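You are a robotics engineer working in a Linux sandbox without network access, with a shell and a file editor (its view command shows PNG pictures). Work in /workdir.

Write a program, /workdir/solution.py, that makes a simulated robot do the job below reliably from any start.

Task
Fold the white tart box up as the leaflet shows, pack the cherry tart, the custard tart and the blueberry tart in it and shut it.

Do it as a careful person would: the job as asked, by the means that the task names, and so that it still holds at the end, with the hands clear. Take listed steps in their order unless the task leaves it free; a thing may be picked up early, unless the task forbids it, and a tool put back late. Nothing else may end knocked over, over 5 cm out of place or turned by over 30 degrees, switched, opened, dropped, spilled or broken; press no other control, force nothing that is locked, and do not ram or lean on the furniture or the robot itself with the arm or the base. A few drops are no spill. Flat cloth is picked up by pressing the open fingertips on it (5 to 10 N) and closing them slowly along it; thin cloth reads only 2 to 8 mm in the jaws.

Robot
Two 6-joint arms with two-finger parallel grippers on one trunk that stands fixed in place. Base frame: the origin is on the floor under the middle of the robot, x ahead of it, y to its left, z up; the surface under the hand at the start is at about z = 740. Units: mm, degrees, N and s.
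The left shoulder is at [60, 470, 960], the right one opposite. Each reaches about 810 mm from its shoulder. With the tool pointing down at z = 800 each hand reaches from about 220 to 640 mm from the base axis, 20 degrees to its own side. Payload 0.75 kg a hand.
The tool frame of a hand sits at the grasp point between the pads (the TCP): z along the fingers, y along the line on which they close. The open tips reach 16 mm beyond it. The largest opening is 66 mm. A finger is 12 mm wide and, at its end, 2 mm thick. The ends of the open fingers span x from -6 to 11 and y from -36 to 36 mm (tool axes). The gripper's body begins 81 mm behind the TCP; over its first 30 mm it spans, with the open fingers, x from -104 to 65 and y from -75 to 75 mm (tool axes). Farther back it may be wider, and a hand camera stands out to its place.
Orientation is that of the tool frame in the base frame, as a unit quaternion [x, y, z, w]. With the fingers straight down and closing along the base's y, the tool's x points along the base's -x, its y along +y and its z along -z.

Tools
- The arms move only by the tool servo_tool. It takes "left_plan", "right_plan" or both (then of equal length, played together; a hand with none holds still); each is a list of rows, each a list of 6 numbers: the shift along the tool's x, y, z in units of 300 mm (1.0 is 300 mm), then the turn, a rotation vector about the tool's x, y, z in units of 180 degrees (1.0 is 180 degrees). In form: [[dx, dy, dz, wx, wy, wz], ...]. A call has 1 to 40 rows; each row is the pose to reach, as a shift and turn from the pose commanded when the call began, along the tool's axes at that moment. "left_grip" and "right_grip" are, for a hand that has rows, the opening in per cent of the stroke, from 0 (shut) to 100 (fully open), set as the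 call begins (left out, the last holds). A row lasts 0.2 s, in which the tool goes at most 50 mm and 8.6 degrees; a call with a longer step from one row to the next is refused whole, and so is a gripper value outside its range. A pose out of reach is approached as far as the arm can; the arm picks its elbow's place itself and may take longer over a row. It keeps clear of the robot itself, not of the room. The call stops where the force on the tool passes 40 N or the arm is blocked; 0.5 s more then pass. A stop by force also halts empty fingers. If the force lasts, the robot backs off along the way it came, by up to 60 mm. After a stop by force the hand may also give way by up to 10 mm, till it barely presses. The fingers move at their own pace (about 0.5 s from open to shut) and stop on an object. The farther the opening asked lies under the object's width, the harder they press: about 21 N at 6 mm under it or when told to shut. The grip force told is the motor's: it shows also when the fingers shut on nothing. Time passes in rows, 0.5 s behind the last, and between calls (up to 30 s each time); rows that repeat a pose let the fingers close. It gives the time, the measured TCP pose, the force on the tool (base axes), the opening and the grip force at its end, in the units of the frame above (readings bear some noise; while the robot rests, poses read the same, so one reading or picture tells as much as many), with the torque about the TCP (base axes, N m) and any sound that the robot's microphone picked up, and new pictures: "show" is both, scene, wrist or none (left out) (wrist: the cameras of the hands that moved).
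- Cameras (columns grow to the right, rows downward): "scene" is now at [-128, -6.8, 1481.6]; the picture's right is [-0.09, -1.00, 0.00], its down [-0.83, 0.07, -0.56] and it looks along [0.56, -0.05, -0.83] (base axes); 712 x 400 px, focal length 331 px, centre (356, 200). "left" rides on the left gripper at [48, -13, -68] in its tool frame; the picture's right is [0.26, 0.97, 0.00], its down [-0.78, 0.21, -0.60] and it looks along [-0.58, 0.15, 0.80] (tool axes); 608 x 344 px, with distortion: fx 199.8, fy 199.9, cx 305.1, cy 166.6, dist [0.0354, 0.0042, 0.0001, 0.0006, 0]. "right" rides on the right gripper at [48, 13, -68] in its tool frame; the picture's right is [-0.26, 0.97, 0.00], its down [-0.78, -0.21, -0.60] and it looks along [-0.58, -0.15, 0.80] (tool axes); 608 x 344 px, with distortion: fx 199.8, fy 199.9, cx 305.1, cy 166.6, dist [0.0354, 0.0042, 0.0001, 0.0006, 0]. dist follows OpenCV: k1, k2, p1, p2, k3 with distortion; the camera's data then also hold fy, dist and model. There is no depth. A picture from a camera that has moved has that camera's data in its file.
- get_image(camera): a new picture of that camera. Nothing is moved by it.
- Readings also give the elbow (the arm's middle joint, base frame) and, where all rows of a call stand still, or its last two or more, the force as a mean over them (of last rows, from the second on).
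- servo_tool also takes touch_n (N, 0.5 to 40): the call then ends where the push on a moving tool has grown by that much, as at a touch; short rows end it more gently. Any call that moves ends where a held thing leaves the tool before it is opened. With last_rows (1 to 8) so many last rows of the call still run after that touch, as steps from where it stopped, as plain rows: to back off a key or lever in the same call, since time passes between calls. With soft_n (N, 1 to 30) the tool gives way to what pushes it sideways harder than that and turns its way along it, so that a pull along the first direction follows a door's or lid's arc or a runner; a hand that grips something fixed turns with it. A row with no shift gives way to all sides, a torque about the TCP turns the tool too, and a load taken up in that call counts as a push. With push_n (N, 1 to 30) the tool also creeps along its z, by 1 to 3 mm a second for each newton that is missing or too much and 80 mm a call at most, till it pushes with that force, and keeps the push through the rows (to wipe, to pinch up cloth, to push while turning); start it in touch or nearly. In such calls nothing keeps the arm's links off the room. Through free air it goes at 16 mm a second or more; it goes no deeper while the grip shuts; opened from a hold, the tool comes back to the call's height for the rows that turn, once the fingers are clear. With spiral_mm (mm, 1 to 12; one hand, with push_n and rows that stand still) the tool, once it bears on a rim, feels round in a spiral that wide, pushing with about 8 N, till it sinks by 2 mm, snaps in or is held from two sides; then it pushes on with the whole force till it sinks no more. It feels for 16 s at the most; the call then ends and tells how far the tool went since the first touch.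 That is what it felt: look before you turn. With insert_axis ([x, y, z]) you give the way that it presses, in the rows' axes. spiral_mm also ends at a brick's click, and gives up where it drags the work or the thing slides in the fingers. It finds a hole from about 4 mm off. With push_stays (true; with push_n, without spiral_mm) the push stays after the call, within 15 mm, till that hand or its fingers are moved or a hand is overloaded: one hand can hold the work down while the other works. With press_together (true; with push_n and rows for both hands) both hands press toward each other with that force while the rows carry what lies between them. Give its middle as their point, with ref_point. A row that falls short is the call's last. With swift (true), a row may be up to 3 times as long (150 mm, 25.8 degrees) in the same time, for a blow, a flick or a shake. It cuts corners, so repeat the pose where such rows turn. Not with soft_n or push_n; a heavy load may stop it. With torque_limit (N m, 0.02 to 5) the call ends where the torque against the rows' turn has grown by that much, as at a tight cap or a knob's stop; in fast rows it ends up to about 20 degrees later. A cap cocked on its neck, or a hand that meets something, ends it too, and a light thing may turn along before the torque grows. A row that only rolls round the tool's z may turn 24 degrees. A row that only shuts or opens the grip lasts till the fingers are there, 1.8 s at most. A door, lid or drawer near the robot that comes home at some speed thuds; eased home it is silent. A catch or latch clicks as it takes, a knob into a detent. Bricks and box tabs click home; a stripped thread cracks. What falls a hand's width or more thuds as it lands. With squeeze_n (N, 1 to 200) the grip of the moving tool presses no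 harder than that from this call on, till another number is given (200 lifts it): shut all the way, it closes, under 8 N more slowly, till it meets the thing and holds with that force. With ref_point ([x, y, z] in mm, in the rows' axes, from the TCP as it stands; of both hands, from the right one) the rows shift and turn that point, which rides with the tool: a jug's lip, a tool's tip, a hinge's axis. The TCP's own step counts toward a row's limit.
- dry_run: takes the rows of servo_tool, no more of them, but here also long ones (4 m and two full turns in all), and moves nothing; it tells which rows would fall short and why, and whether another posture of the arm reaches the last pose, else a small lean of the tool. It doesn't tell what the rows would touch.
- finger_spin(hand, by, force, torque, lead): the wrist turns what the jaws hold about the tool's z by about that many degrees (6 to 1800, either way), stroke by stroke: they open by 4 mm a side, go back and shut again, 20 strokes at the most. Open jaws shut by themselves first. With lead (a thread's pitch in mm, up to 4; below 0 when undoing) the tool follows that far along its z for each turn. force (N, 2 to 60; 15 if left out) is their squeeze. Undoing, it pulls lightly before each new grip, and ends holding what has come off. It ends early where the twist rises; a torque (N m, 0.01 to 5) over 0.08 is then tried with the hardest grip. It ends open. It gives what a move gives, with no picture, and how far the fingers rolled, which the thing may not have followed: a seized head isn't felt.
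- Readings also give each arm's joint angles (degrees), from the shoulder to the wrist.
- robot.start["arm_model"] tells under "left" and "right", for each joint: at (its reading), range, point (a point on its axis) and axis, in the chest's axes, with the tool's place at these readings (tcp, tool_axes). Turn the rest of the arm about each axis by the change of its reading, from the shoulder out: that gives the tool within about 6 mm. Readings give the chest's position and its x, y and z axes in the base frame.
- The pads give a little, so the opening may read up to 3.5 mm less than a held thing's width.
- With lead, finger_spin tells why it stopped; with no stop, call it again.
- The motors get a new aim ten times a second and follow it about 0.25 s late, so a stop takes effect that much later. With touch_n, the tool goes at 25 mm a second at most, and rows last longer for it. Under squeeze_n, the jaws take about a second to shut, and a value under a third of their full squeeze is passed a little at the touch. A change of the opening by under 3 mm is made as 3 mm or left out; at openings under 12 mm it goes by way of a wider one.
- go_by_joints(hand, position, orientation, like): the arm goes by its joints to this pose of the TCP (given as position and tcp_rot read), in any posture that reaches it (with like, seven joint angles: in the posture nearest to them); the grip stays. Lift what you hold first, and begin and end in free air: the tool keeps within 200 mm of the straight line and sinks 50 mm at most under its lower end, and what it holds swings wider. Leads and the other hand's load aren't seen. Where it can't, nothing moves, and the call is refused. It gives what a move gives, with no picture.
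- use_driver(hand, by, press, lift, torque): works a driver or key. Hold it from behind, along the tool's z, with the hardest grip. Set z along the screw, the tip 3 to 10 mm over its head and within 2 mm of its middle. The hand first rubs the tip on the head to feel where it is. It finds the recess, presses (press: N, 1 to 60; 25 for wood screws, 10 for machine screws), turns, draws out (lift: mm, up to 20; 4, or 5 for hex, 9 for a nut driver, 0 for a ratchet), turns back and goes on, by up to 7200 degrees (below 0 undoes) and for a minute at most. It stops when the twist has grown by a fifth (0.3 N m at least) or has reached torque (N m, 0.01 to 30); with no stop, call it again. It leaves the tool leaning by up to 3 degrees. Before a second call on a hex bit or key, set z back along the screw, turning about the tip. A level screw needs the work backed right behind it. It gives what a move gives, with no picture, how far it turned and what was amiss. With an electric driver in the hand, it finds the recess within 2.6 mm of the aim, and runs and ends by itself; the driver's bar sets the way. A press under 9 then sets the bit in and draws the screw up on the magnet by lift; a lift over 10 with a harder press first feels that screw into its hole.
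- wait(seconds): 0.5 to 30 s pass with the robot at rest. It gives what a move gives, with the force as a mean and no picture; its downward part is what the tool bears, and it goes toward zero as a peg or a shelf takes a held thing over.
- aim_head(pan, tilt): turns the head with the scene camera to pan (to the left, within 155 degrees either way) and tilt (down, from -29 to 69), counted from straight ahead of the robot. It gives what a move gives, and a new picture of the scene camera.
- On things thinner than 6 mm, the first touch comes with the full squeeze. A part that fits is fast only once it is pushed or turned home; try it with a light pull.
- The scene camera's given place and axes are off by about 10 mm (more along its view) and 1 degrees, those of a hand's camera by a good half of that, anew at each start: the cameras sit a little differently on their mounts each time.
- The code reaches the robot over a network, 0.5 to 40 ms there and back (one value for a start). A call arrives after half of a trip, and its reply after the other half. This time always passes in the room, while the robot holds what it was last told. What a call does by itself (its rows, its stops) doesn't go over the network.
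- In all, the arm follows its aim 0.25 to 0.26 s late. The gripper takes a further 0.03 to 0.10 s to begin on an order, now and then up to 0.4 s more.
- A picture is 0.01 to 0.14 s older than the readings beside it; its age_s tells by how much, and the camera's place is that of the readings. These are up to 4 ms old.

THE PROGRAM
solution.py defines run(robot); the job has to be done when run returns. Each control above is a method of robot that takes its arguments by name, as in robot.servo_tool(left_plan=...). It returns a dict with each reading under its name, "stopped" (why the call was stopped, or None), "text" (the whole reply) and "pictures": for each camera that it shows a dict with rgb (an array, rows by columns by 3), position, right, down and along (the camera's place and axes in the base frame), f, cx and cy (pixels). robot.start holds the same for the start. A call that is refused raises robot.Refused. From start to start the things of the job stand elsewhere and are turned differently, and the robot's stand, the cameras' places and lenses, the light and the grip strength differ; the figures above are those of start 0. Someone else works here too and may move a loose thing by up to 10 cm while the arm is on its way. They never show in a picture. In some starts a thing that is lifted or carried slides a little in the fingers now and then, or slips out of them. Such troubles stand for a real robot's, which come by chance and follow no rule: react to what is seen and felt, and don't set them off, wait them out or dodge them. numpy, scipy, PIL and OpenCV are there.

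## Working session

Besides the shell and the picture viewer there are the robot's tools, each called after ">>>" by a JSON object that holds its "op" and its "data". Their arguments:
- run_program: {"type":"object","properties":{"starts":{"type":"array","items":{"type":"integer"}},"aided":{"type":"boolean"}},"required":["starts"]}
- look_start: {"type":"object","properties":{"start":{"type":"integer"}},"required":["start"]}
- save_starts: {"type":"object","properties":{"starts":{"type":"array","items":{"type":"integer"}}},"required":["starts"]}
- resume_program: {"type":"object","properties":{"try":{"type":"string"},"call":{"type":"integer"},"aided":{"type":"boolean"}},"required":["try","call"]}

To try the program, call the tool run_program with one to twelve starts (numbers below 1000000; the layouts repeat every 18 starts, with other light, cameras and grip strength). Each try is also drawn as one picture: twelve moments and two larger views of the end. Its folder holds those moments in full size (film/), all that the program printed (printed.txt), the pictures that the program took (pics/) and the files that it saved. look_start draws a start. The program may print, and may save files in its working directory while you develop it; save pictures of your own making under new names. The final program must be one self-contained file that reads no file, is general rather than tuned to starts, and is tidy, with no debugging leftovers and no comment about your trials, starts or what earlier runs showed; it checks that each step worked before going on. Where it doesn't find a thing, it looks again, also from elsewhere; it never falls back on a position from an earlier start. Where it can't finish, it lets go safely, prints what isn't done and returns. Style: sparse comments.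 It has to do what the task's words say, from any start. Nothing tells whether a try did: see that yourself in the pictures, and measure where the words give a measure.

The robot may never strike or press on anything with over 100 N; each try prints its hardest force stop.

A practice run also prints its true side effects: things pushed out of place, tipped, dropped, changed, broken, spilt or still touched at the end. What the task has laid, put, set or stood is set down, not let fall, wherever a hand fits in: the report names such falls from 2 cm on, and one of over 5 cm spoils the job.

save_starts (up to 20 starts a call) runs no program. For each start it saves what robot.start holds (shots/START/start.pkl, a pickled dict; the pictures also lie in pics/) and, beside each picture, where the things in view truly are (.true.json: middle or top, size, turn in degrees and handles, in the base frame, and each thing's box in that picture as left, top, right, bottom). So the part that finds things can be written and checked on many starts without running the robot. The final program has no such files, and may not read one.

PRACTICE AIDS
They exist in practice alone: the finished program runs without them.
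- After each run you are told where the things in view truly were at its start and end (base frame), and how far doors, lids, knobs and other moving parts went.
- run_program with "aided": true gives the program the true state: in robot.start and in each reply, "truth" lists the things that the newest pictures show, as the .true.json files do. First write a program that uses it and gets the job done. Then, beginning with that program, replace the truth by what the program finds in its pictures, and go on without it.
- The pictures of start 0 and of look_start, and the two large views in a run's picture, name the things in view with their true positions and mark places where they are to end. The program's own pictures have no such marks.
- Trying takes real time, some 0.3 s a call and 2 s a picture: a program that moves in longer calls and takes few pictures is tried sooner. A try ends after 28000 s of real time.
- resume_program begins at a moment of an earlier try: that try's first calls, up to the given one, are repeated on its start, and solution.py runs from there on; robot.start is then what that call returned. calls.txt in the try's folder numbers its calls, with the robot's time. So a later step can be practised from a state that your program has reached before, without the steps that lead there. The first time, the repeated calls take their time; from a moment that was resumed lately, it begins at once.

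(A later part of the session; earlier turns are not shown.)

```bash
cd /workdir; cat src/b_box.py src/d_job.py
```

```text
# ---------------------------------------------------------------- the box

# Blank frame: origin under the middle of the base, x to the front wall, y to the far side.
CARD = 3.


def mirrored(half):
    half = np.array(half, float)
    return np.vstack([half, half[::-1] * [1, -1]])


def make_panels():
    """name: (parent, crease frame with y outward, outline on the flat blank)"""
    def crease(x, y, outward):
        return pose(rz(outward - 90), [x, y, CARD / 2])

    panels = {
        'base': (None, None, mirrored([(89.1, 84), (-89, 84)])),
        'front': ('base', crease(89.1, 0, 0), mirrored([(142.3, 85.2), (89.1, 85.2)])),
        'top': ('front', crease(142.3, 0, 0), mirrored([(149, 81.3), (142.3, 81.3)])),
        'inner': ('top', crease(149, 0, 0),
                  mirrored([(200, 27), (203, 30), (203, 61), (200, 64), (200, 78.6), (149, 81.3)])),
        'back': ('base', crease(-89, 0, 180), mirrored([(-89, 84), (-142, 84)])),
        'lid': ('back', crease(-142, 0, 180), mirrored([(-142, 79.4), (-310.4, 79.4)])),
        'flap': ('lid', crease(-310.4, 0, 180), mirrored([(-310.4, 75), (-356, 63.5)]))}
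    side = np.array([(86.3, 84), (86.3, 137.2), (-86.3, 137.2), (-86.3, 84)])
    ear = np.array([(85.7, 87), (145.7, 87), (145.7, 125.3), (125.5, 135.1), (85.7, 135.1)])
    wing = np.array([(-148.5, 79.4), (-150, 87), (-158, 99.5), (-174, 112), (-197.5, 124.7), (-286.5, 124.7),
                     (-304, 79.4)])
    for name, s in (('near', -1), ('far', 1)):
        panels[name + ' side'] = ('base', crease(0, 84 * s, 90 * s), (side * [1, s])[::s])
        panels[name + ' wing'] = ('lid', crease(-242, 79.4 * s, 90 * s), (wing * [1, s])[::s])
        for end, e in (('front', 1), ('back', -1)):
            panels['%s %s ear' % (name, end)] = (name + ' side', crease(85.7 * e, 111 * s, 90 - 90 * e),
                                                 (ear * [e, s])[::e * s])
    return panels


PANELS = make_panels()
CREASES = list(PANELS)[1:]


def length_of(name):
    _, crease, outline = PANELS[name]
    return tf(inv(crease), np.c_[outline, np.zeros(len(outline))])[:, 1].max()


def along_outline(outline, spacing):
    return np.vstack([np.linspace(a, b, int(norm(b - a) / spacing) + 1, endpoint=False)
                      for a, b in zip(outline, np.roll(outline, -1, 0))])


RIMS = {name: along_outline(np.c_[p[2], np.full(len(p[2]), CARD / 2)], 12) for name, p in PANELS.items()}


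class Box:
    def __init__(self, base):
        self.base = base
        self.angle = dict.fromkeys(CREASES, 0.)

    def frames(self):
        """For each panel, the pose that takes it from the flat blank to the room."""
        out = {'base': self.base}
        for name in CREASES:
            parent, crease, _ = PANELS[name]
            out[name] = out[parent] @ crease @ pose(rx(self.angle[name])) @ inv(crease)
        return out

    def crease(self, name):
        return self.frames()[PANELS[name][0]] @ PANELS[name][1]

    def standing(self, but=()):
        """Points on the rims of the panels that stand off the table."""
        P = np.vstack([tf(F, RIMS[name]) for name, F in self.frames().items() if name not in but] + [[0, 0, 1e4]])
        return P[P[:, 2] > TABLE + 8]


# ---------------------------------------------------------------- the job

OPEN = 66.
PARK = {'left': place(DOWN, [330, 400, 930]), 'right': place(DOWN, [330, -400, 930])}


def fingertip(side, width=OPEN):
    return TIP + [0, side * width / 2, 0]


class Stance:
    """Poses of a hand that rolls about its inner fingertip, which stands just behind a crease."""

    def __init__(self, box, name, along, flip, lean, inset):
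        self.box, self.name, self.flip = box, name, flip
        self.foot = np.array([along, -inset, 0.])
        self.R = ry(lean) @ DOWN @ rz(90 - 90 * flip)
        self.floor = CARD

    def frame(self):
        return self.box.crease(self.name) @ shift(0, 0, -CARD / 2)

    def at(self, width):
        return fingertip(-self.flip, width)

    def pose(self, roll, width, height=CARD):
        return self.frame() @ place(rx(roll) @ self.R, self.foot + [0, 0, height + self.floor - CARD], self.at(width))

    def roll_of(self, T):
        return deg(np.arcsin(self.flip * T[2, 1]))

    def settle_on(self, T, width):
        """Take the place where the fingertip has come to stand; gives the hand's roll there."""
        p = tf(inv(self.frame()) @ T, self.at(width))
        self.foot[:2], self.floor = p[:2], p[2]
        return self.roll_of(T)


class Job(Mover):
    def __init__(self, robot):
        super().__init__(robot)
        self.box = None
        self.touching = ()

    def ease(self, hand, path, width):
        """How much room the tightest pose of a path leaves; under 0 it is too tight."""
        joints = [ik(hand, T) for T in path]
        if any(q is None for q in joints) or abs(np.diff(joints + joints[-1:], axis=0)).max() > 150:
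            return -999
        limit = min(min((q - Q_MIN).min(), (Q_MAX - q).min(), q[4] - 8) for q in joints)
        other = self.arm[OTHER[hand]]
        own, theirs = hand_blocks(hand, width), hand_blocks(other.hand, other.width)
        points, their_points = block_points(own), tf(other.goal, block_points(theirs))
        their_arm, card = forearm(other.hand, other.goal), self.box.standing(self.touching)
        room = [4 * (limit - 7) if limit > 1 else limit - 100]
        for T in path:
            back, there = inv(T), tf(T, points)
            room += [block_gap(own, tf(back, their_points)) - 30, block_gap(own, tf(back, their_arm)) - 65,
                     block_gap(theirs, tf(inv(other.goal), there)) - 30, block_gap(DECK, there) - 25,
                     block_gap(theirs, tf(inv(other.goal), forearm(hand, T))) - 65,
                     tf(T, block_points(own[:4]))[:, 2].min() - TABLE - 5,
                     2 * (block_gap(own, tf(back, card)) - 8)]
        return min(room)

    def choose(self, hand, choices, width):
        """The index of the first choice (a list of poses) with room enough, else of the roomiest."""
        rooms = []
        for path in choices:
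            rooms.append(self.ease(hand, path, width))
            if rooms[-1] >= 0:
                break
        if max(rooms) < -27:
            raise Failed('the %s hand finds no room for its work' % hand)
        return int(np.argmax(rooms))

    def swing(self, hand, T, **options):
        """Go to T through free air, by way of the hand's own side or from higher up if need be."""
        start = self.arm[hand].goal
        home = tf(PARK[hand], TIP)

        def leg(A, B):
            a, b = ik(hand, A), ik(hand, B)
            if a is None or b is None:
                return [B]
            n = int(max(abs(b - a).max() / 7, apart(A, B)[0] / 40)) + 1
            return [place(fk(hand, q)[:3, :3], p) for q, p in
                    zip(np.linspace(a, b, n + 1)[1:], np.linspace(tf(A, TIP), tf(B, TIP), n + 1)[1:])]

        def drawn_back(A, share, up):
            p, q = tf(A, TIP), ik(hand, A)
            p = p + (home - p) * share + [0, 0, up]
            turn = deg(np.arctan2(*(p - shoulder(hand))[1::-1])) - SIGN[hand] * q[0]
            return place(rz(turn) @ A[:3, :3], p)

        if ik(hand, T) is None:
            raise Failed('a pose is out of reach')
        routes = [[]] + [[drawn_back(start, s, up), drawn_back(T, s, up)]
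                         for s, up in ((.25, 20), (0, 70), (.5, 30), (1, 0), (.3, 130))]
        paths = [sum((leg(A, B) for A, B in zip([start] + route, route + [T])), []) for route in routes]
        touching, self.touching = self.touching, ()
        path = paths[self.choose(hand, [p[1:-1:2] or p for p in paths], OPEN)]
        self.touching = touching
        self.go(hand, *path, step=45, turn=8, **options)

    def park(self, hand):
        self.rise(hand, 100)
        self.swing(hand, PARK[hand])

    def hover(self, hand, T, height=100, **options):
        self.rise(hand, height)
        self.swing(hand, shift(0, 0, TABLE + height - tf(T, TIP)[2]) @ T, **options)

    def hold(self, hand, x, slant, z=CARD, width=0, force=15):
        """Pin the box to the table with the fingertips, the hand leaning away along the blank."""
        away = SIGN[hand]
        T = self.box.base @ place(ry(away * slant) @ DOWN @ rz(180 * (away < 0)), [x, 0, z + 2])
        self.hover(hand, T, grip=width, squeeze_n=200)
        self.go(hand, shift(0, 0, 5) @ T)
        self.settle(hand, 1.5)
        self.go(hand, T, press=force, rows=4)

    def let_go(self, hand):
        arm = self.arm[hand]
        self.go(hand, shift(0, 0, 4) @ arm.goal, press=0, rows=3)
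        self.go(hand, arm.goal @ shift(0, 0, -60))
        self.park(hand)

    def stance(self, hand, name, spots, inset, rolls):
        """How the hand stands at a crease, its closing line across it and one fingertip `inset` behind it:
        where along it, which finger is the outer one, and how far it leans along it for the sake of reach."""
        options = [Stance(self.box, name, along, flip, lean, inset)
                   for lean in (0, 6, -6, 12, -12) for along in spots for flip in (1, -1)]
        choices = [[s.pose(0, OPEN, 90)] + [s.pose(roll, width) for roll, width in rolls] for s in options]
        return options[self.choose(hand, choices, OPEN)]

    def stand(self, hand, stance, roll, width, force):
        """Set the open fingers down astride a crease."""
        self.hover(hand, stance.pose(roll, width), 90, grip=width, squeeze_n=200)
        self.look()
        self.go(hand, stance.pose(roll, width, 30), stance.pose(roll, width, 8), step=10)
        self.settle(hand)
        self.go(hand, stance.pose(roll, width, 3.5), press=force, rows=4, at=stance.at(width * .6))

    def roll_to(self, hand, stance, roll, width, brace=0, press=20, **options):
        """Roll about the pressed inner fingertip; brace takes part of the jaws' pull off that fingertip."""
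        self.go(hand, stance.pose(roll, width), press=press, at=stance.at(width),
                push=-brace * stance.frame()[:2, 1], turn=4, rows=2, **options)

    def drop_edge(self, hand, stance):
        arm = self.arm[hand]
        roll = stance.settle_on(arm.pose, arm.width)
        widths = np.linspace(arm.width, OPEN, 2 + int((OPEN - arm.width) / 9))[1:]
        self.roll_to(hand, stance, roll, arm.width, press=12)
        for roll, width in [(roll, w) for w in widths] + [(3, OPEN)]:
            self.roll_to(hand, stance, roll, width, press=10, grip=width)
        self.go(hand, stance.pose(3, OPEN, 10), press=0, rows=2)
        self.go(hand, stance.pose(0, OPEN, 80))

    def lift_edge(self, hand, name, spots, reach, angle, squeeze):
        """Raise a panel off the table: one fingertip pins the card behind the crease, the other presses on the
        panel's edge from outside and lifts it as the hand rolls."""
        arm, inset = self.arm[hand], min(11, 62 - reach)
        width = reach + inset + 4
        self.touching = (name, 'inner')
        stance = self.stance(hand, name, spots, inset, [(-4, OPEN), (angle / 2, 60), (angle, 60)])
        self.stand(hand, stance, -4, width, 14)
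        level = stance.settle_on(arm.pose, arm.width)
        heights = lambda: tf(arm.pose, [fingertip(stance.flip, arm.width), stance.at(arm.width)])[:, 2]
        ground, inner = heights()
        # Shift the load to the inner fingertip until the outer one barely touches the table.
        for level in level + np.arange(1, 8) * .45:
            self.roll_to(hand, stance, level, width)
            before, (outer, inner) = inner, heights()
            ground = min(ground, outer)
            if outer > ground + .3 and inner > before - .25:
                break
        stance.settle_on(arm.pose, arm.width)
        self.roll_to(hand, stance, level, width - 4, 2, grip=reach - 10, squeeze_n=squeeze, hold=2)
        for roll in (level + .8, angle * .35, angle * .7, angle):
            if arm.width > reach - 6:
                self.roll_to(hand, stance, roll, arm.width - (roll > 5) * 2, 4)
        self.take(self.robot.wait(seconds=3))
        self.trace(hand, stance, 'rolled')
        self.drop_edge(hand, stance)

    def fold_over(self, hand, name, spots, angle, seconds):
        """Fold a raised panel: one fingertip pins the card behind the crease, the other closes on the panel and
        stands it up, and the hand rolls over with it."""
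        arm, reach = self.arm[hand], length_of(name)
        last, edge = min(angle - 93, 48), reach * cos(self.box.angle[name])
        inset = min(max(12 * (angle < 130), (reach * sin(angle - 90 - last) + CARD) / cos(last)), OPEN - 6 - edge)
        self.touching = (name,)
        stance = self.stance(hand, name, spots, inset, [(0, OPEN), (last / 2, 30), (last, 12)])
        self.stand(hand, stance, -1, OPEN, 16)
        stance.settle_on(arm.pose, arm.width)
        roll, stuck = -1.5, False
        for _ in range(14):
            if arm.width < inset * cos(roll) + 17:
                break
            if stuck and roll >= last:
                return self.drop_edge(hand, stance)
            roll, aim = min(roll + 17 * stuck, last), arm.width - 7
            self.roll_to(hand, stance, roll, aim + 3 * stuck, 2, grip=aim, squeeze_n=12)
            stuck = arm.width > aim + 3.5 and arm.grip_force > 7
        self.roll_to(hand, stance, last, arm.width)
        if arm.width > 24:
            self.roll_to(hand, stance, last, arm.width / 2 + 4, grip=arm.width / 2 + 4)
        if angle < 130:
            self.roll_to(hand, stance, last, inset * cos(last), grip=inset * cos(last), hold=3)
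        else:
            self.roll_to(hand, stance, last, 3 + inset / 5, grip=0, squeeze_n=200 if 'side' in name else 14, hold=3)
        if seconds:
            self.take(self.robot.wait(seconds=seconds))
        self.trace(hand, stance, 'held')
        self.roll_to(hand, stance, last, arm.width, press=9)
        for roll, width in ((last, arm.width + 9), (last / 2, inset + 14), (0, inset + 22)):
            self.roll_to(hand, stance, roll, width, press=9, grip=width)
        self.go(hand, stance.pose(0, width, 10), press=0, rows=2)
        self.go(hand, stance.pose(0, width + 16, 24), stance.pose(0, width + 16, 80), grip=width + 16)

    def slide(self, goal):
        """Take the box by its far side and slide it to a pose."""
        hand, start = 'left', self.box.base
        self.touching = ('far side',)
        grasps = [place(ry(lean) @ DOWN @ rz(spin), [x, 85, 26])
                  for lean in (0, -10, 10, -20, -30) for x in (-30, -60, 0) for spin in (0, 180)]
        grasp = grasps[self.choose(hand, [[blend(start @ g, goal @ g, t) for t in (0, .3, .7, 1)] for g in grasps], 40)]
        self.hover(hand, start @ grasp, 90, grip=40, squeeze_n=200)
        self.go(hand, start @ grasp)
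        self.settle(hand, 1.5)
        self.go(hand, start @ grasp, grip=0, squeeze_n=16, hold=4, free=False)
        lifted = shift(0, 0, 1.5)
        self.go(hand, *[lifted @ blend(start, goal, t, at=(0, 0, 0)) @ grasp for t in np.linspace(0, 1, 9)[1:]], step=15, turn=4)
        self.settle(hand, 2)
        self.go(hand, goal @ grasp, grip=30, hold=2, free=False)
        self.rise(hand, 90)

    def fold_ear(self, hand, name, angle, seconds):
        """Take an ear by its faces and twist it round its upright crease."""
        box, side = self.box, PANELS[name][0]
        E, now = box.crease(name), box.angle[name]
        up = np.sign(E[2, 0])
        upright = box.crease(side) @ pose(rx(90)) @ inv(PANELS[side][1]) @ PANELS[name][1]
        grasps = [place(rz(-up * slant) @ ry(-90 * up) @ rz(spin), [up * 11, 40 - slant / 8, 0])
                  for slant in (10, 20, 0, 30, -10, -20) for spin in (90, -90)]

        def held(grasp, a):
            return blend(E, upright, min(1, abs(a - now) / 30)) @ pose(rx(a)) @ grasp

        self.touching = (name, side)
        grasp = grasps[self.choose(hand, [[shift(0, 0, 55) @ held(g, now)] +
                                          [held(g, a) for a in np.linspace(now, angle, 7)] for g in grasps], 20)]
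        self.hover(hand, held(grasp, now), 90, grip=36, squeeze_n=200)
        self.go(hand, held(grasp, now), step=15)
        self.settle(hand, 1.5)
        self.go(hand, held(grasp, now), grip=0, squeeze_n=18, hold=4, free=False)
        self.peek('gripped')
        self.go(hand, *[held(grasp, a) for a in np.linspace(now, angle, 20)[1:]], free=False)
        self.peek(name)
        self.take(self.robot.wait(seconds=seconds))
        self.go(hand, *[held(grasp, a) for a in np.linspace(angle, 88, 8)[1:]], free=False)
        self.go(hand, held(grasp, 88), grip=24, hold=2, free=False)
        self.rise(hand, 90)

    def lock_front(self):
        """Curl the front wall up, the inner wall over and down, and squeeze its tabs home."""
        hand = 'right'

        def at(x, z, slant, width, finger, turn):
            side = finger * (-1 if turn == 90 else 1)
            return self.box.base @ place(ry(slant) @ DOWN @ rz(turn), [x, 0, z], fingertip(side, width))

        self.touching = ('front', 'top', 'inner')
        turn = (90, -90)[self.choose(hand, [[at(215, 4, 45, 0, 1, t), at(91, 41, 0, 40, -1, t)] for t in (90, -90)], 40)]
        lead = lambda x, z, slant, width=0: at(x, z, slant, width, 1, turn)
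        trail = lambda x, z, slant, width: at(x, z, slant, width, -1, turn)
        self.hover(hand, lead(216, 3.5, 45), grip=0, squeeze_n=200)
        self.go(hand, lead(216, 3.5, 45), step=15)
        self.settle(hand)
        self.go(hand, lead(191, 3.5, 45), step=6, free=False)
        self.go(hand, lead(187, 17, 45), lead(182, 30, 45), lead(171, 47, 45), step=6, free=False)
        self.go(hand, lead(150, 65, 45), lead(120, 75, 45), lead(108, 75, 45), step=6, free=False)
        self.peek('raised')
        self.go(hand, lead(108, 75, 45, 28), grip=28, rows=2, free=False)
        for x, z in ((86, 72), (76, 70), (70, 64), (67, 56), (78, 56), (78, 50)):
            self.go(hand, lead(x, z, 45, 28), step=5, free=False)
        self.go(hand, trail(95, 33, 22, 38), grip=38, turn=4, free=False)
        self.peek('20')
        for x, z, width in ((94, 25, 42), (93, 15, 35), (92, 8, 30), (92, 2, 30), (92, 3, 23), (92, 3, 16), (92, 4, 10)):
            self.go(hand, trail(x, z, 0, width), grip=width, turn=4, rows=3, free=False, squeeze_n=200)
            self.peek('w%d' % width)
        self.go(hand, trail(91, 5, 0, 9), grip=0, rows=3, hold=3, free=False)
        self.peek('shut')
        self.go(hand, trail(95, 6, 0, 20), grip=20, rows=3, free=False)
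        self.peek('open')
        self.go(hand, trail(95, 90, 0, 20), free=False)

    def press_down(self, hand, x, z, force):
        """Press on the box with both open fingertips."""
        choices = [self.box.base @ place(ry(slant) @ DOWN @ rz(spin), [x, 0, z])
                   for slant in (0, 10, 20) for spin in (0, 180)]
        T = choices[self.choose(hand, [[shift(0, 0, 40) @ T, T] for T in choices], 50)]
        self.hover(hand, T, z + 35, grip=50, squeeze_n=200)
        self.go(hand, shift(0, 0, 9) @ T)
        self.settle(hand)
        self.go(hand, T, press=force, rows=5, hold=3)
        self.peek('pressed')
        self.go(hand, shift(0, 0, 6) @ T, press=0, rows=2)
        self.rise(hand, z + 45)

    def lift_lid(self, angle):
        """Take a wing by its faces and swing the lid up about the back wall's crease."""
        hand, box = 'left', self.box
        hinge, now = box.crease('back'), box.angle['back']
        self.touching = ('far wing', 'near wing', 'lid', 'back')

        def held(side, spin, lean, slip, a):
            turn = lambda a: hinge @ pose(rx(a)) @ inv(hinge) @ box.base
            p = tf(turn(a), [-204, 78 * side, 26])
            return place(turn(a - slip * a / angle)[:3, :3] @ ry(-lean) @ DOWN @ rz(spin), p)

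        options = [(side, 180, lean, slip) for lean, slip in ((35, 0), (35, 12), (25, 20)) for side in (1, -1)]
        way = options[self.choose(hand, [[held(*o, a) for a in np.linspace(now, angle, 4)] for o in options], 30)]
        self.hover(hand, held(*way, now), 90, grip=30, squeeze_n=200)
        self.go(hand, held(*way, now), step=15)
        self.settle(hand, 1.5)
        self.go(hand, held(*way, now), grip=0, squeeze_n=14, hold=3)
        self.peek('gripped')
        for part in np.linspace(now, angle, 13)[1:].reshape(3, -1):
            self.go(hand, *[held(*way, a) for a in part], free=False)
            self.peek('up')
        self.take(self.robot.wait(seconds=3))
        self.go(hand, *[held(*way, a) for a in np.linspace(angle, 27, 6)[1:]], free=False)
        self.go(hand, held(*way, 27), grip=26, hold=2, free=False)
        self.go(hand, self.arm[hand].goal @ shift(0, 0, -50))
        self.rise(hand, 150)

    def behind(self, x, z, tilt, width=OPEN):
        """The left hand from behind the box, its jaws one above the other and the upper fingertip at x, z."""
        return self.box.base @ place(ry(-tilt) @ DOWN @ rz(-90), [x, 0, z], fingertip(-1, width))

    def under_lid(self, radius, angle, tilt, width=OPEN):
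        """The same with the fingertip under the lid, which is in line with the back wall."""
        x, z = -89 - radius * cos(angle) - 3 * sin(angle), 1.5 + radius * sin(angle) - 3 * cos(angle)
        return self.behind(x, z, tilt, width)

    def raise_back(self):
        hand, under, now = 'left', self.under_lid, self.box.angle['back']
        self.touching = ('lid', 'flap', 'back')
        self.hover(hand, under(255, now - 5, 60, 0), 150, grip=0, squeeze_n=200)
        self.go(hand, under(255, now - 5, 60, 0))
        self.settle(hand, 2)
        self.go(hand, under(203, now - 5, 60, 0), under(203, 30, 60, 0), under(203, 45, 65, 0), step=12)
        self.peek('45')
        self.go(hand, under(195, 60, 70), grip=OPEN, step=12)
        self.peek('60')
        self.go(hand, under(100, 66, 70), step=12)
        self.peek('in')
        self.go(hand, under(92, 80, 70), under(92, 95, 70), step=6)
        self.peek('up')
        self.take(self.robot.wait(seconds=4))
        self.go(hand, *[under(100, a, 72) for a in (80, 65, 55)], under(135, 42, 75), step=10)

    def put_tart(self, centre, spot):
        hand = 'right'
        self.touching = ()
        toward = deg(np.arctan2(*(shoulder(hand)[:2] - centre)[::-1]))
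        grasps = [place(ry(slant) @ DOWN @ rz(spin), [0, 0, 5]) for slant in (8, 16, 0, 24) for spin in (180, 0)]
        target = self.box.base @ shift(*spot, CARD)
        ways = [(flat_pose(*centre, toward + turn), g) for turn in (0, -50, 50) for g in grasps]
        start, grasp = ways[self.choose(hand, [[shift(0, 0, up) @ A @ g for A, up in
                                                ((S, 0), (S, 85), (target, 85), (target, 0))] for S, g in ways], 60)]
        T = start @ grasp
        self.hover(hand, T, 70, grip=OPEN, squeeze_n=200)
        self.go(hand, shift(0, 0, 24) @ T)
        self.settle(hand)
        self.go(hand, T, step=8)
        self.go(hand, T, grip=0, squeeze_n=3, hold=8)
        goal = target @ grasp
        self.hover(hand, goal, 90)
        self.go(hand, shift(0, 0, 26) @ goal)
        self.settle(hand)
        self.go(hand, goal, step=8)
        self.go(hand, goal, grip=63, squeeze_n=200, hold=2)
        self.rise(hand, 90)

    def on_lid(self, radius, elevation):
        """The left hand astride the lid's crease: one fingertip on the lid, the other behind the back wall."""
        x = -89 + radius * cos(elevation) - 1.5 * sin(elevation)
        z = 54.5 + radius * sin(elevation) + 1.5 * cos(elevation)
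        return self.behind(x, z, min(70, deg(np.arccos((x + 91) / OPEN))))

    def shut(self):
        def front(x, z, slant):
            return self.box.base @ place(ry(slant) @ DOWN @ rz(180), [x, 0, z], TIP - [4.5, 0, 0])

        under = self.under_lid
        self.touching = CREASES
        self.hover('right', front(80, 70, 45), grip=40, squeeze_n=200)
        self.look('over')
        self.go('right', front(80, 70, 45))
        self.settle('right')
        self.go('right', front(80, 63, 45), press=14, rows=4)
        self.go('left', under(135, 42, 75), under(100, 55, 72), under(92, 70, 70), under(92, 90, 70), step=8)
        self.look('upright')
        self.go('left', *[self.on_lid(*p) for p in ((38, 75), (40, 60), (44, 45), (50, 33))], step=3)
        aim = 33

        def tilt_lid(want, tries=3):
            nonlocal aim
            for _ in range(tries):
                self.look('lid', lid=90 - want)
                error = want - (180 - self.box.angle['back'] - self.box.angle['lid'])
                if abs(error) < 2:
                    break
                aim += np.clip(error, -10, 6) * .85
                self.go('left', self.on_lid(50, aim), step=2, free=False)

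        tilt_lid(28)
        self.go('right', front(80, 66, 45), press=0, rows=2)
        self.go('right', front(115, 68, 45), front(115, 66, 23), step=10)
        tilt_lid(19)
        self.go('right', front(108, 64, 23))
        self.settle('right')
        for x, z in ((95, 63), (84, 61), (75, 60)):
            self.go('right', front(x, z, 23), step=4)
            self.peek('x%d' % x)
        self.insist('right', limit=8)
        self.peek('insisted')
        tilt_lid(9, 4)
        self.go('right', front(105, 62, 23), front(115, 120, 20), step=10)
        self.look('away')
        self.go('right', front(55, 110, 20), front(55, 85, 20), step=10)
        self.go('right', front(55, 59, 20), press=8, rows=5, hold=3)
        self.peek('pressed')
        self.go('left', self.arm['left'].goal @ shift(0, 0, -70), step=10)
        self.go('right', front(55, 66, 20), press=0, rows=2)
        self.rise('right', 130)
```

```bash
cd /workdir; cat src/dev.py src/x1.py src/s.py; cat work/mk.sh; cat work/fake.py; cat work/map.py; cat work/zoom.py; cat work/tr.py
```

```text
# ======== development hooks
import pickle, time
np.set_printoptions(precision=1, suppress=True, linewidth=220)
CAL8={'left':[0.92,1.39,-0.8,-3.39,0.55,-0.51, 0,-0.07,-0.03,0.22,0.05,0.32, -2.41,0.33,0.6,-0.31,0.16,0.21],
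      'right':[-1.31,1.1,-1.33,2.53,1.46,-1.46, 0,-0.06,0.19,-0.44,0.33,0.22, -3.43,4.5,3.38,0.02,-0.72,-0.36]}
TRUE={'front':'front wall','top':'wall top','inner':'inner wall','back':'back wall','lid':'lid','flap':'lid flap'}
for n_,t_ in (('near','left'),('far','right')):
    TRUE.update({n_+' side':t_+' side',n_+' wing':t_+' lid wing',n_+' front ear':t_+' front ear',n_+' back ear':t_+' back ear'})
def short(n): return ''.join(w[0] for w in n.split()) if ' ' in n else n[:3]
def true_box(things,box):
    th={t['name']:t for t in things}; src=[];dst=[]
    for n,t in TRUE.items():
        t=th.get('white tart box '+t)
        if t: box.angle[n]=t['now']
    if box.angle['top']>60 and box.angle['front']==0: box.angle['front']=90.
    b0=box.base; box.base=np.eye(4); F=box.frames(); box.base=b0
    for n in ('front','back','near side','far side','top','inner','lid','flap'):
        t=th.get('white tart box '+TRUE[n])
        if t and PANELS[n][0]=='base':
            src.append(tf(F[n],PANELS[n][1][:3,3])[:2]); dst.append(t['pivot'][:2])
    if 'white tart box' in th: src.append([0,0]); dst.append(th['white tart box']['centre'][:2])
    if len(src)>1:
        s=np.array(src,float)@[1,1j]; d=np.array(dst,float)@[1,1j]; a=np.angle(((d-d.mean())*np.conj(s-s.mean())).sum()); c=d.mean()-s.mean()*np.exp(1j*a)
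        box.base=flat_pose(c.real,c.imag,deg(a))
    return th
def say(box): return '(%.1f %.1f %.1f) '%(*box.base[:2,3],yaw_of(box.base))+' '.join('%s=%.0f'%(short(n),a) for n,a in box.angle.items() if abs(a)>.6)
class Spy:
    """wraps the robot: logs all replies"""
    def __init__(s,robot): s.r=robot; s.start=robot.start; s.log=[dict(robot.start)]; s.Refused=robot.Refused; s.job=None
    def __getattr__(s,name):
        def call(**kw):
            r=getattr(s.r,name)(**kw); e=dict(r); e['call']=name; s.log.append(e)
            if s.job: e['cal']={h:a.cal.copy() for h,a in s.job.arm.items()}; e['goal']={h:a.goal for h,a in s.job.arm.items()}
            n=[l[:170] for l in r.get('text','').split('\n') if not l.startswith(('stops so','clock','left_','right_','chest','head','left joints','right joints','scene','left cam','right cam'))]
            if n and name!='get_image' or r.get('stopped') or r.get('sound'): print('  NOTE',len(s.log)-1,*[l.split('; the comm')[0].split('(the read')[0] for l in n])
            return r
        return call
    def save(s): pickle.dump(s.log,open('log.pkl','wb'))

class Dev(Job):
    fake=False; all=False
    def truth(s,box,cams=('scene',)):
        th={}
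        for c in cams: th.update(true_box(s.robot.get_image(camera=c)['truth'],box))
        return th
    def look(s,tag=None,**nominal):
        if s.fake:
            s.box.angle.update({k.replace('_',' '):v for k,v in nominal.items()})
            if tag: s.robot.report(tag)
            return
        s.truth(s.box)
        if tag: s.robot.log[-1]['tag']=tag; print('#',len(s.robot.log)-1,tag,say(s.box))
    def peek(s,tag):
        if s.fake: return
        b=Box(s.box.base); b.angle=dict(s.box.angle); s.truth(b); s.robot.log[-1]['tag']=tag
        R=b.base[:3,:3].T; b.angle={n:(a if abs(a-s.box.angle[n])>1.5 else 0) for n,a in b.angle.items()}
        print('   ',len(s.robot.log)-1,tag,say(b),*['%s F%s m%s w%.0f/%.0f'%(h[0],(R@a.force).round(),(R@s.miss(h)).round(),a.width,a.grip_force) for h,a in s.arm.items() if tf(a.pose,TIP)[2]<TABLE+210 and (s.all or not a.press)])
    def begin(s):
        for h,a in s.arm.items():
            if s.fake: a.lag*=0; a.lag_cov*=0; a.give=lambda q,l:np.zeros(6); a.learn=lambda *x:None
            else: a.cal=np.array(CAL8[h])
            s.anchor(h)
        if not s.fake: s.box=Box(np.eye(4)); s.look('begin')
    def drag(s,goal):
        h='left'; spot=[-113,111,CARD]
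        opts=[place(rz(a)@ry(0)@DOWN,spot) for a in (50,230,130,310)]
        for k in range(2):
            B=s.box.base; rel=opts[s.choose(h,[[blend(B@r,goal@r,t) for t in (0,.5,1)] for r in opts],50)]; T=B@rel
            s.hover(h,T,40 if k else 100,grip=50); s.go(h,shift(0,0,6)@T); s.settle(h); s.go(h,T,press=8,rows=3); s.peek('press')
            s.go(h,goal@rel,step=10,turn=3); s.peek('dragged'); s.insist(h); s.peek('insisted')
            s.arm[h].goal=s.arm[h].pose; s.go(h,shift(0,0,4)@s.arm[h].goal,press=0,rows=1); s.rise(h,40); s.look('drag')
    quiet=False
    def trace(s,h,st,tag):
        if s.fake or s.quiet: return
        arm=s.arm[h]; b=Box(s.box.base); b.angle=dict(s.box.angle); s.truth(b); s.robot.log[-1]['tag']=tag; E=st.frame(); E2=b.base@inv(s.box.base)@E; T=inv(E2)@arm.pose
        print('   ',len(s.robot.log)-1,tag,'out',tf(T,fingertip(st.flip,arm.width))[1:],'in',tf(T,st.at(arm.width))[1:],'roll %.1f w%.1f f%.0f'%(st.roll_of(arm.pose),arm.width,s.reply[h+'_finger_force']),'Fz%.0f'%arm.force[2],'dy%.1f'%tf(inv(E),E2[:3,3])[1],'ang %.0f'%b.angle[st.name if st.name!='top' else 'inner'])
    def lift(s,h,name,spots,reach=None,see=None,angle=53,want=20):
        for k in range(4):
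            s.lift_edge(h,name,spots,reach or length_of(name),angle,11+k if s.box.angle[see or name]<3 else 7.5); s.look('lift '+name,**{(see or name).replace(' ','_'):32})
            if s.box.angle[see or name]>want: return
        raise Failed(name)
    def crease(s,h,name,spots,angle,seconds,want):
        s.lift(h,name,spots)
        for k in range(3):
            s.fold_over(h,name,spots,angle,seconds); s.look('fold '+name,**{name.replace(' ','_'):want+4})
            if s.box.angle[name]>=want: return
        raise Failed(name)
    def sides(s):
        s.crease('left','far side',(-65,-45),141,10,80)
        s.slide(flat_pose(425,35,-76))
        if s.fake: s.box.base=flat_pose(425,35,-76)
        s.look('slid')
        s.crease('left','near side',(65,45,25),141,10,80)
    def ears(s,h,end):
        for n in ('far','near'):
            s.fold_ear(h,n+' '+end+' ear',150,4); s.look(n+' '+end+' ear',**{n+'_'+end+'_ear':85})
def run(robot):
    r=Spy(robot); j=Dev(r); r.job=j
    try: j.begin(); script(j)
    except Failed as e: print('FAILED',e)
    finally: r.save()
def script(s):
    if s.fake: s.box.base=flat_pose(396,-23,-76); s.box.angle.update({'near side':90,'far side':90,'near wing':93,'far wing':95,'flap':60,'inner':98,'top':81,'front':90,'near front ear':90,'far front ear':90,'near back ear':87,'far back ear':87,'back':43})
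    s.all=True; s.look()
    s.shut(); s.look('shut')
cd /workdir; cat src/a_base.py src/b_box.py $( [ -f src/c_see.py ] && echo src/c_see.py ) src/d_job.py src/dev.py src/x1.py src/s.py > solution.py
import sys,subprocess
subprocess.run(['bash','work/mk.sh']); exec(open('solution.py').read()); exec(open('work/clear.py').read())
a=[float(x) for x in sys.argv[1:]] or [425,35,-76]
r=Fake(); j=Dev(r); j.fake=True; j.box=Box(flat_pose(*a)); r.job=j; j.begin(); script(j)
import pickle,json,glob,sys,numpy as np,cv2
exec(open('work/lib1.py').read()); exec(open('work/vis1.py').read())
S=.28; ims=[]
xs=np.arange(1000,-50,-1/S); ys=np.arange(800,-650,-1/S)
G=np.stack([*np.meshgrid(xs,ys,indexing='ij'),np.full((len(xs),len(ys)),740.)],-1)
px=lambda p:(int((800-p[1])*S),int((1000-p[0])*S))
for k in map(int,sys.argv[1:]):
    st=pickle.load(open(f'shots/{k}/start.pkl','rb')); p=st['pictures']['scene']
    u=proj(p,campose(p),G).astype(np.float32)
    im=cv2.remap(p['rgb'][:,:,::-1],u[...,0],u[...,1],cv2.INTER_LINEAR)
    T={t['name']:t for f in glob.glob(f'shots/{k}/pics/*.true.json') for t in (lambda j:j if isinstance(j,list) else j.get('things'))(json.load(open(f)))}
    L=LAY[k%18]
    for n,t in T.items():
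        if n.endswith('tart'): cv2.circle(im,px(t['centre']),int(27*S),(255,0,255),1)
    B=pose(rz(rad(L[2])),[L[0],L[1],740]); o=tf(B,np.c_[outline(),np.zeros(len(outline()))])
    cv2.polylines(im,[np.array([px(q) for q in o])],True,(0,0,255),1)
    B=pose(rz(rad(-75)),[430,40,740]); o=tf(B,np.c_[outline(),np.zeros(len(outline()))]); cv2.polylines(im,[np.array([px(q) for q in o])],True,(0,255,255),1)
    for h in SIGN: cv2.circle(im,px(shoulder(h)),int(600*S),(0,255,0),1)
    cv2.line(im,px((185,605)),px((185,-605)),(255,255,255),1); cv2.putText(im,str(k),(5,20),0,.7,(0,0,255),2)
    ims.append(im)
ims+=[ims[0]*0]*(-len(ims)%3)
cv2.imwrite('work/a.png',np.vstack([np.hstack(ims[j:j+3]) for j in range(0,len(ims),3)]))
import sys,pickle,cv2,numpy as np,glob
d=sorted(glob.glob('runs/*'))[-1] if sys.argv[1]=='-' else glob.glob('runs/%s*'%sys.argv[1])[0]
L=pickle.load(open(d+'/log.pkl','rb')); c=sys.argv[2]; x0,y0,x1,y1=map(int,sys.argv[3].split(',')); sc=float(sys.argv[4])
idx=[int(i) for i in sys.argv[5].split(',')] if len(sys.argv)>5 else [i for i,r in enumerate(L) if 'tag' in r and c in r.get('pictures',{})]
ims=[cv2.resize(L[i]['pictures'][c]['rgb'][y0:y1,x0:x1,::-1],None,fx=sc,fy=sc,interpolation=cv2.INTER_CUBIC if sc>1 else cv2.INTER_AREA) for i in idx]
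for i,im in zip(idx,ims): cv2.putText(im,'%d %s'%(i,L[i].get('tag','')),(4,14),0,.5,(0,0,255),1)
n=max(1,int(1300/ims[0].shape[1])); ims+=[ims[0]*0]*(-len(ims)%n)
cv2.imwrite('work/a.png',np.vstack([np.hstack(ims[j:j+n]) for j in range(0,len(ims),n)]))
# trace: python3 work/tr.py run hand i0 i1 [x y yaw] [crease]
import sys,glob,pickle
exec(open('src/a_base.py').read()); exec(open('src/b_box.py').read()); exec(open('src/dev.py').read())
d=sorted(glob.glob('runs/*'))[-1] if sys.argv[1]=='-' else glob.glob('runs/%s*'%sys.argv[1])[0]
L=pickle.load(open(d+'/log.pkl','rb')); h=sys.argv[2]; i0,i1=int(sys.argv[3]),int(sys.argv[4]); cr=sys.argv[5].replace('_',' ') if len(sys.argv)>5 else None
box=Box(np.eye(4)); a=Arm(h)
for i,r in enumerate(L[:i1+1]):
    if r.get('truth') and r.get('call','get_image')=='get_image': true_box(r['truth'],box)
    if i<i0 or h+'_position' not in r or r['call']=='get_image': continue
    a.cal=r['cal'][h]; a.read(r); E=box.base if cr is None else box.crease(cr)@shift(0,0,-1.5); T=inv(E)@a.pose; w=a.width
    print(i,r['call'][:5],tf(T,TIP+[0,w/2,0]),tf(T,TIP-[0,w/2,0]),'z',T[:3,2]*100,'F',(E[:3,:3].T@a.force).round(),'w',w,r[h+'_finger_force'],'q',a.q.round())
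```

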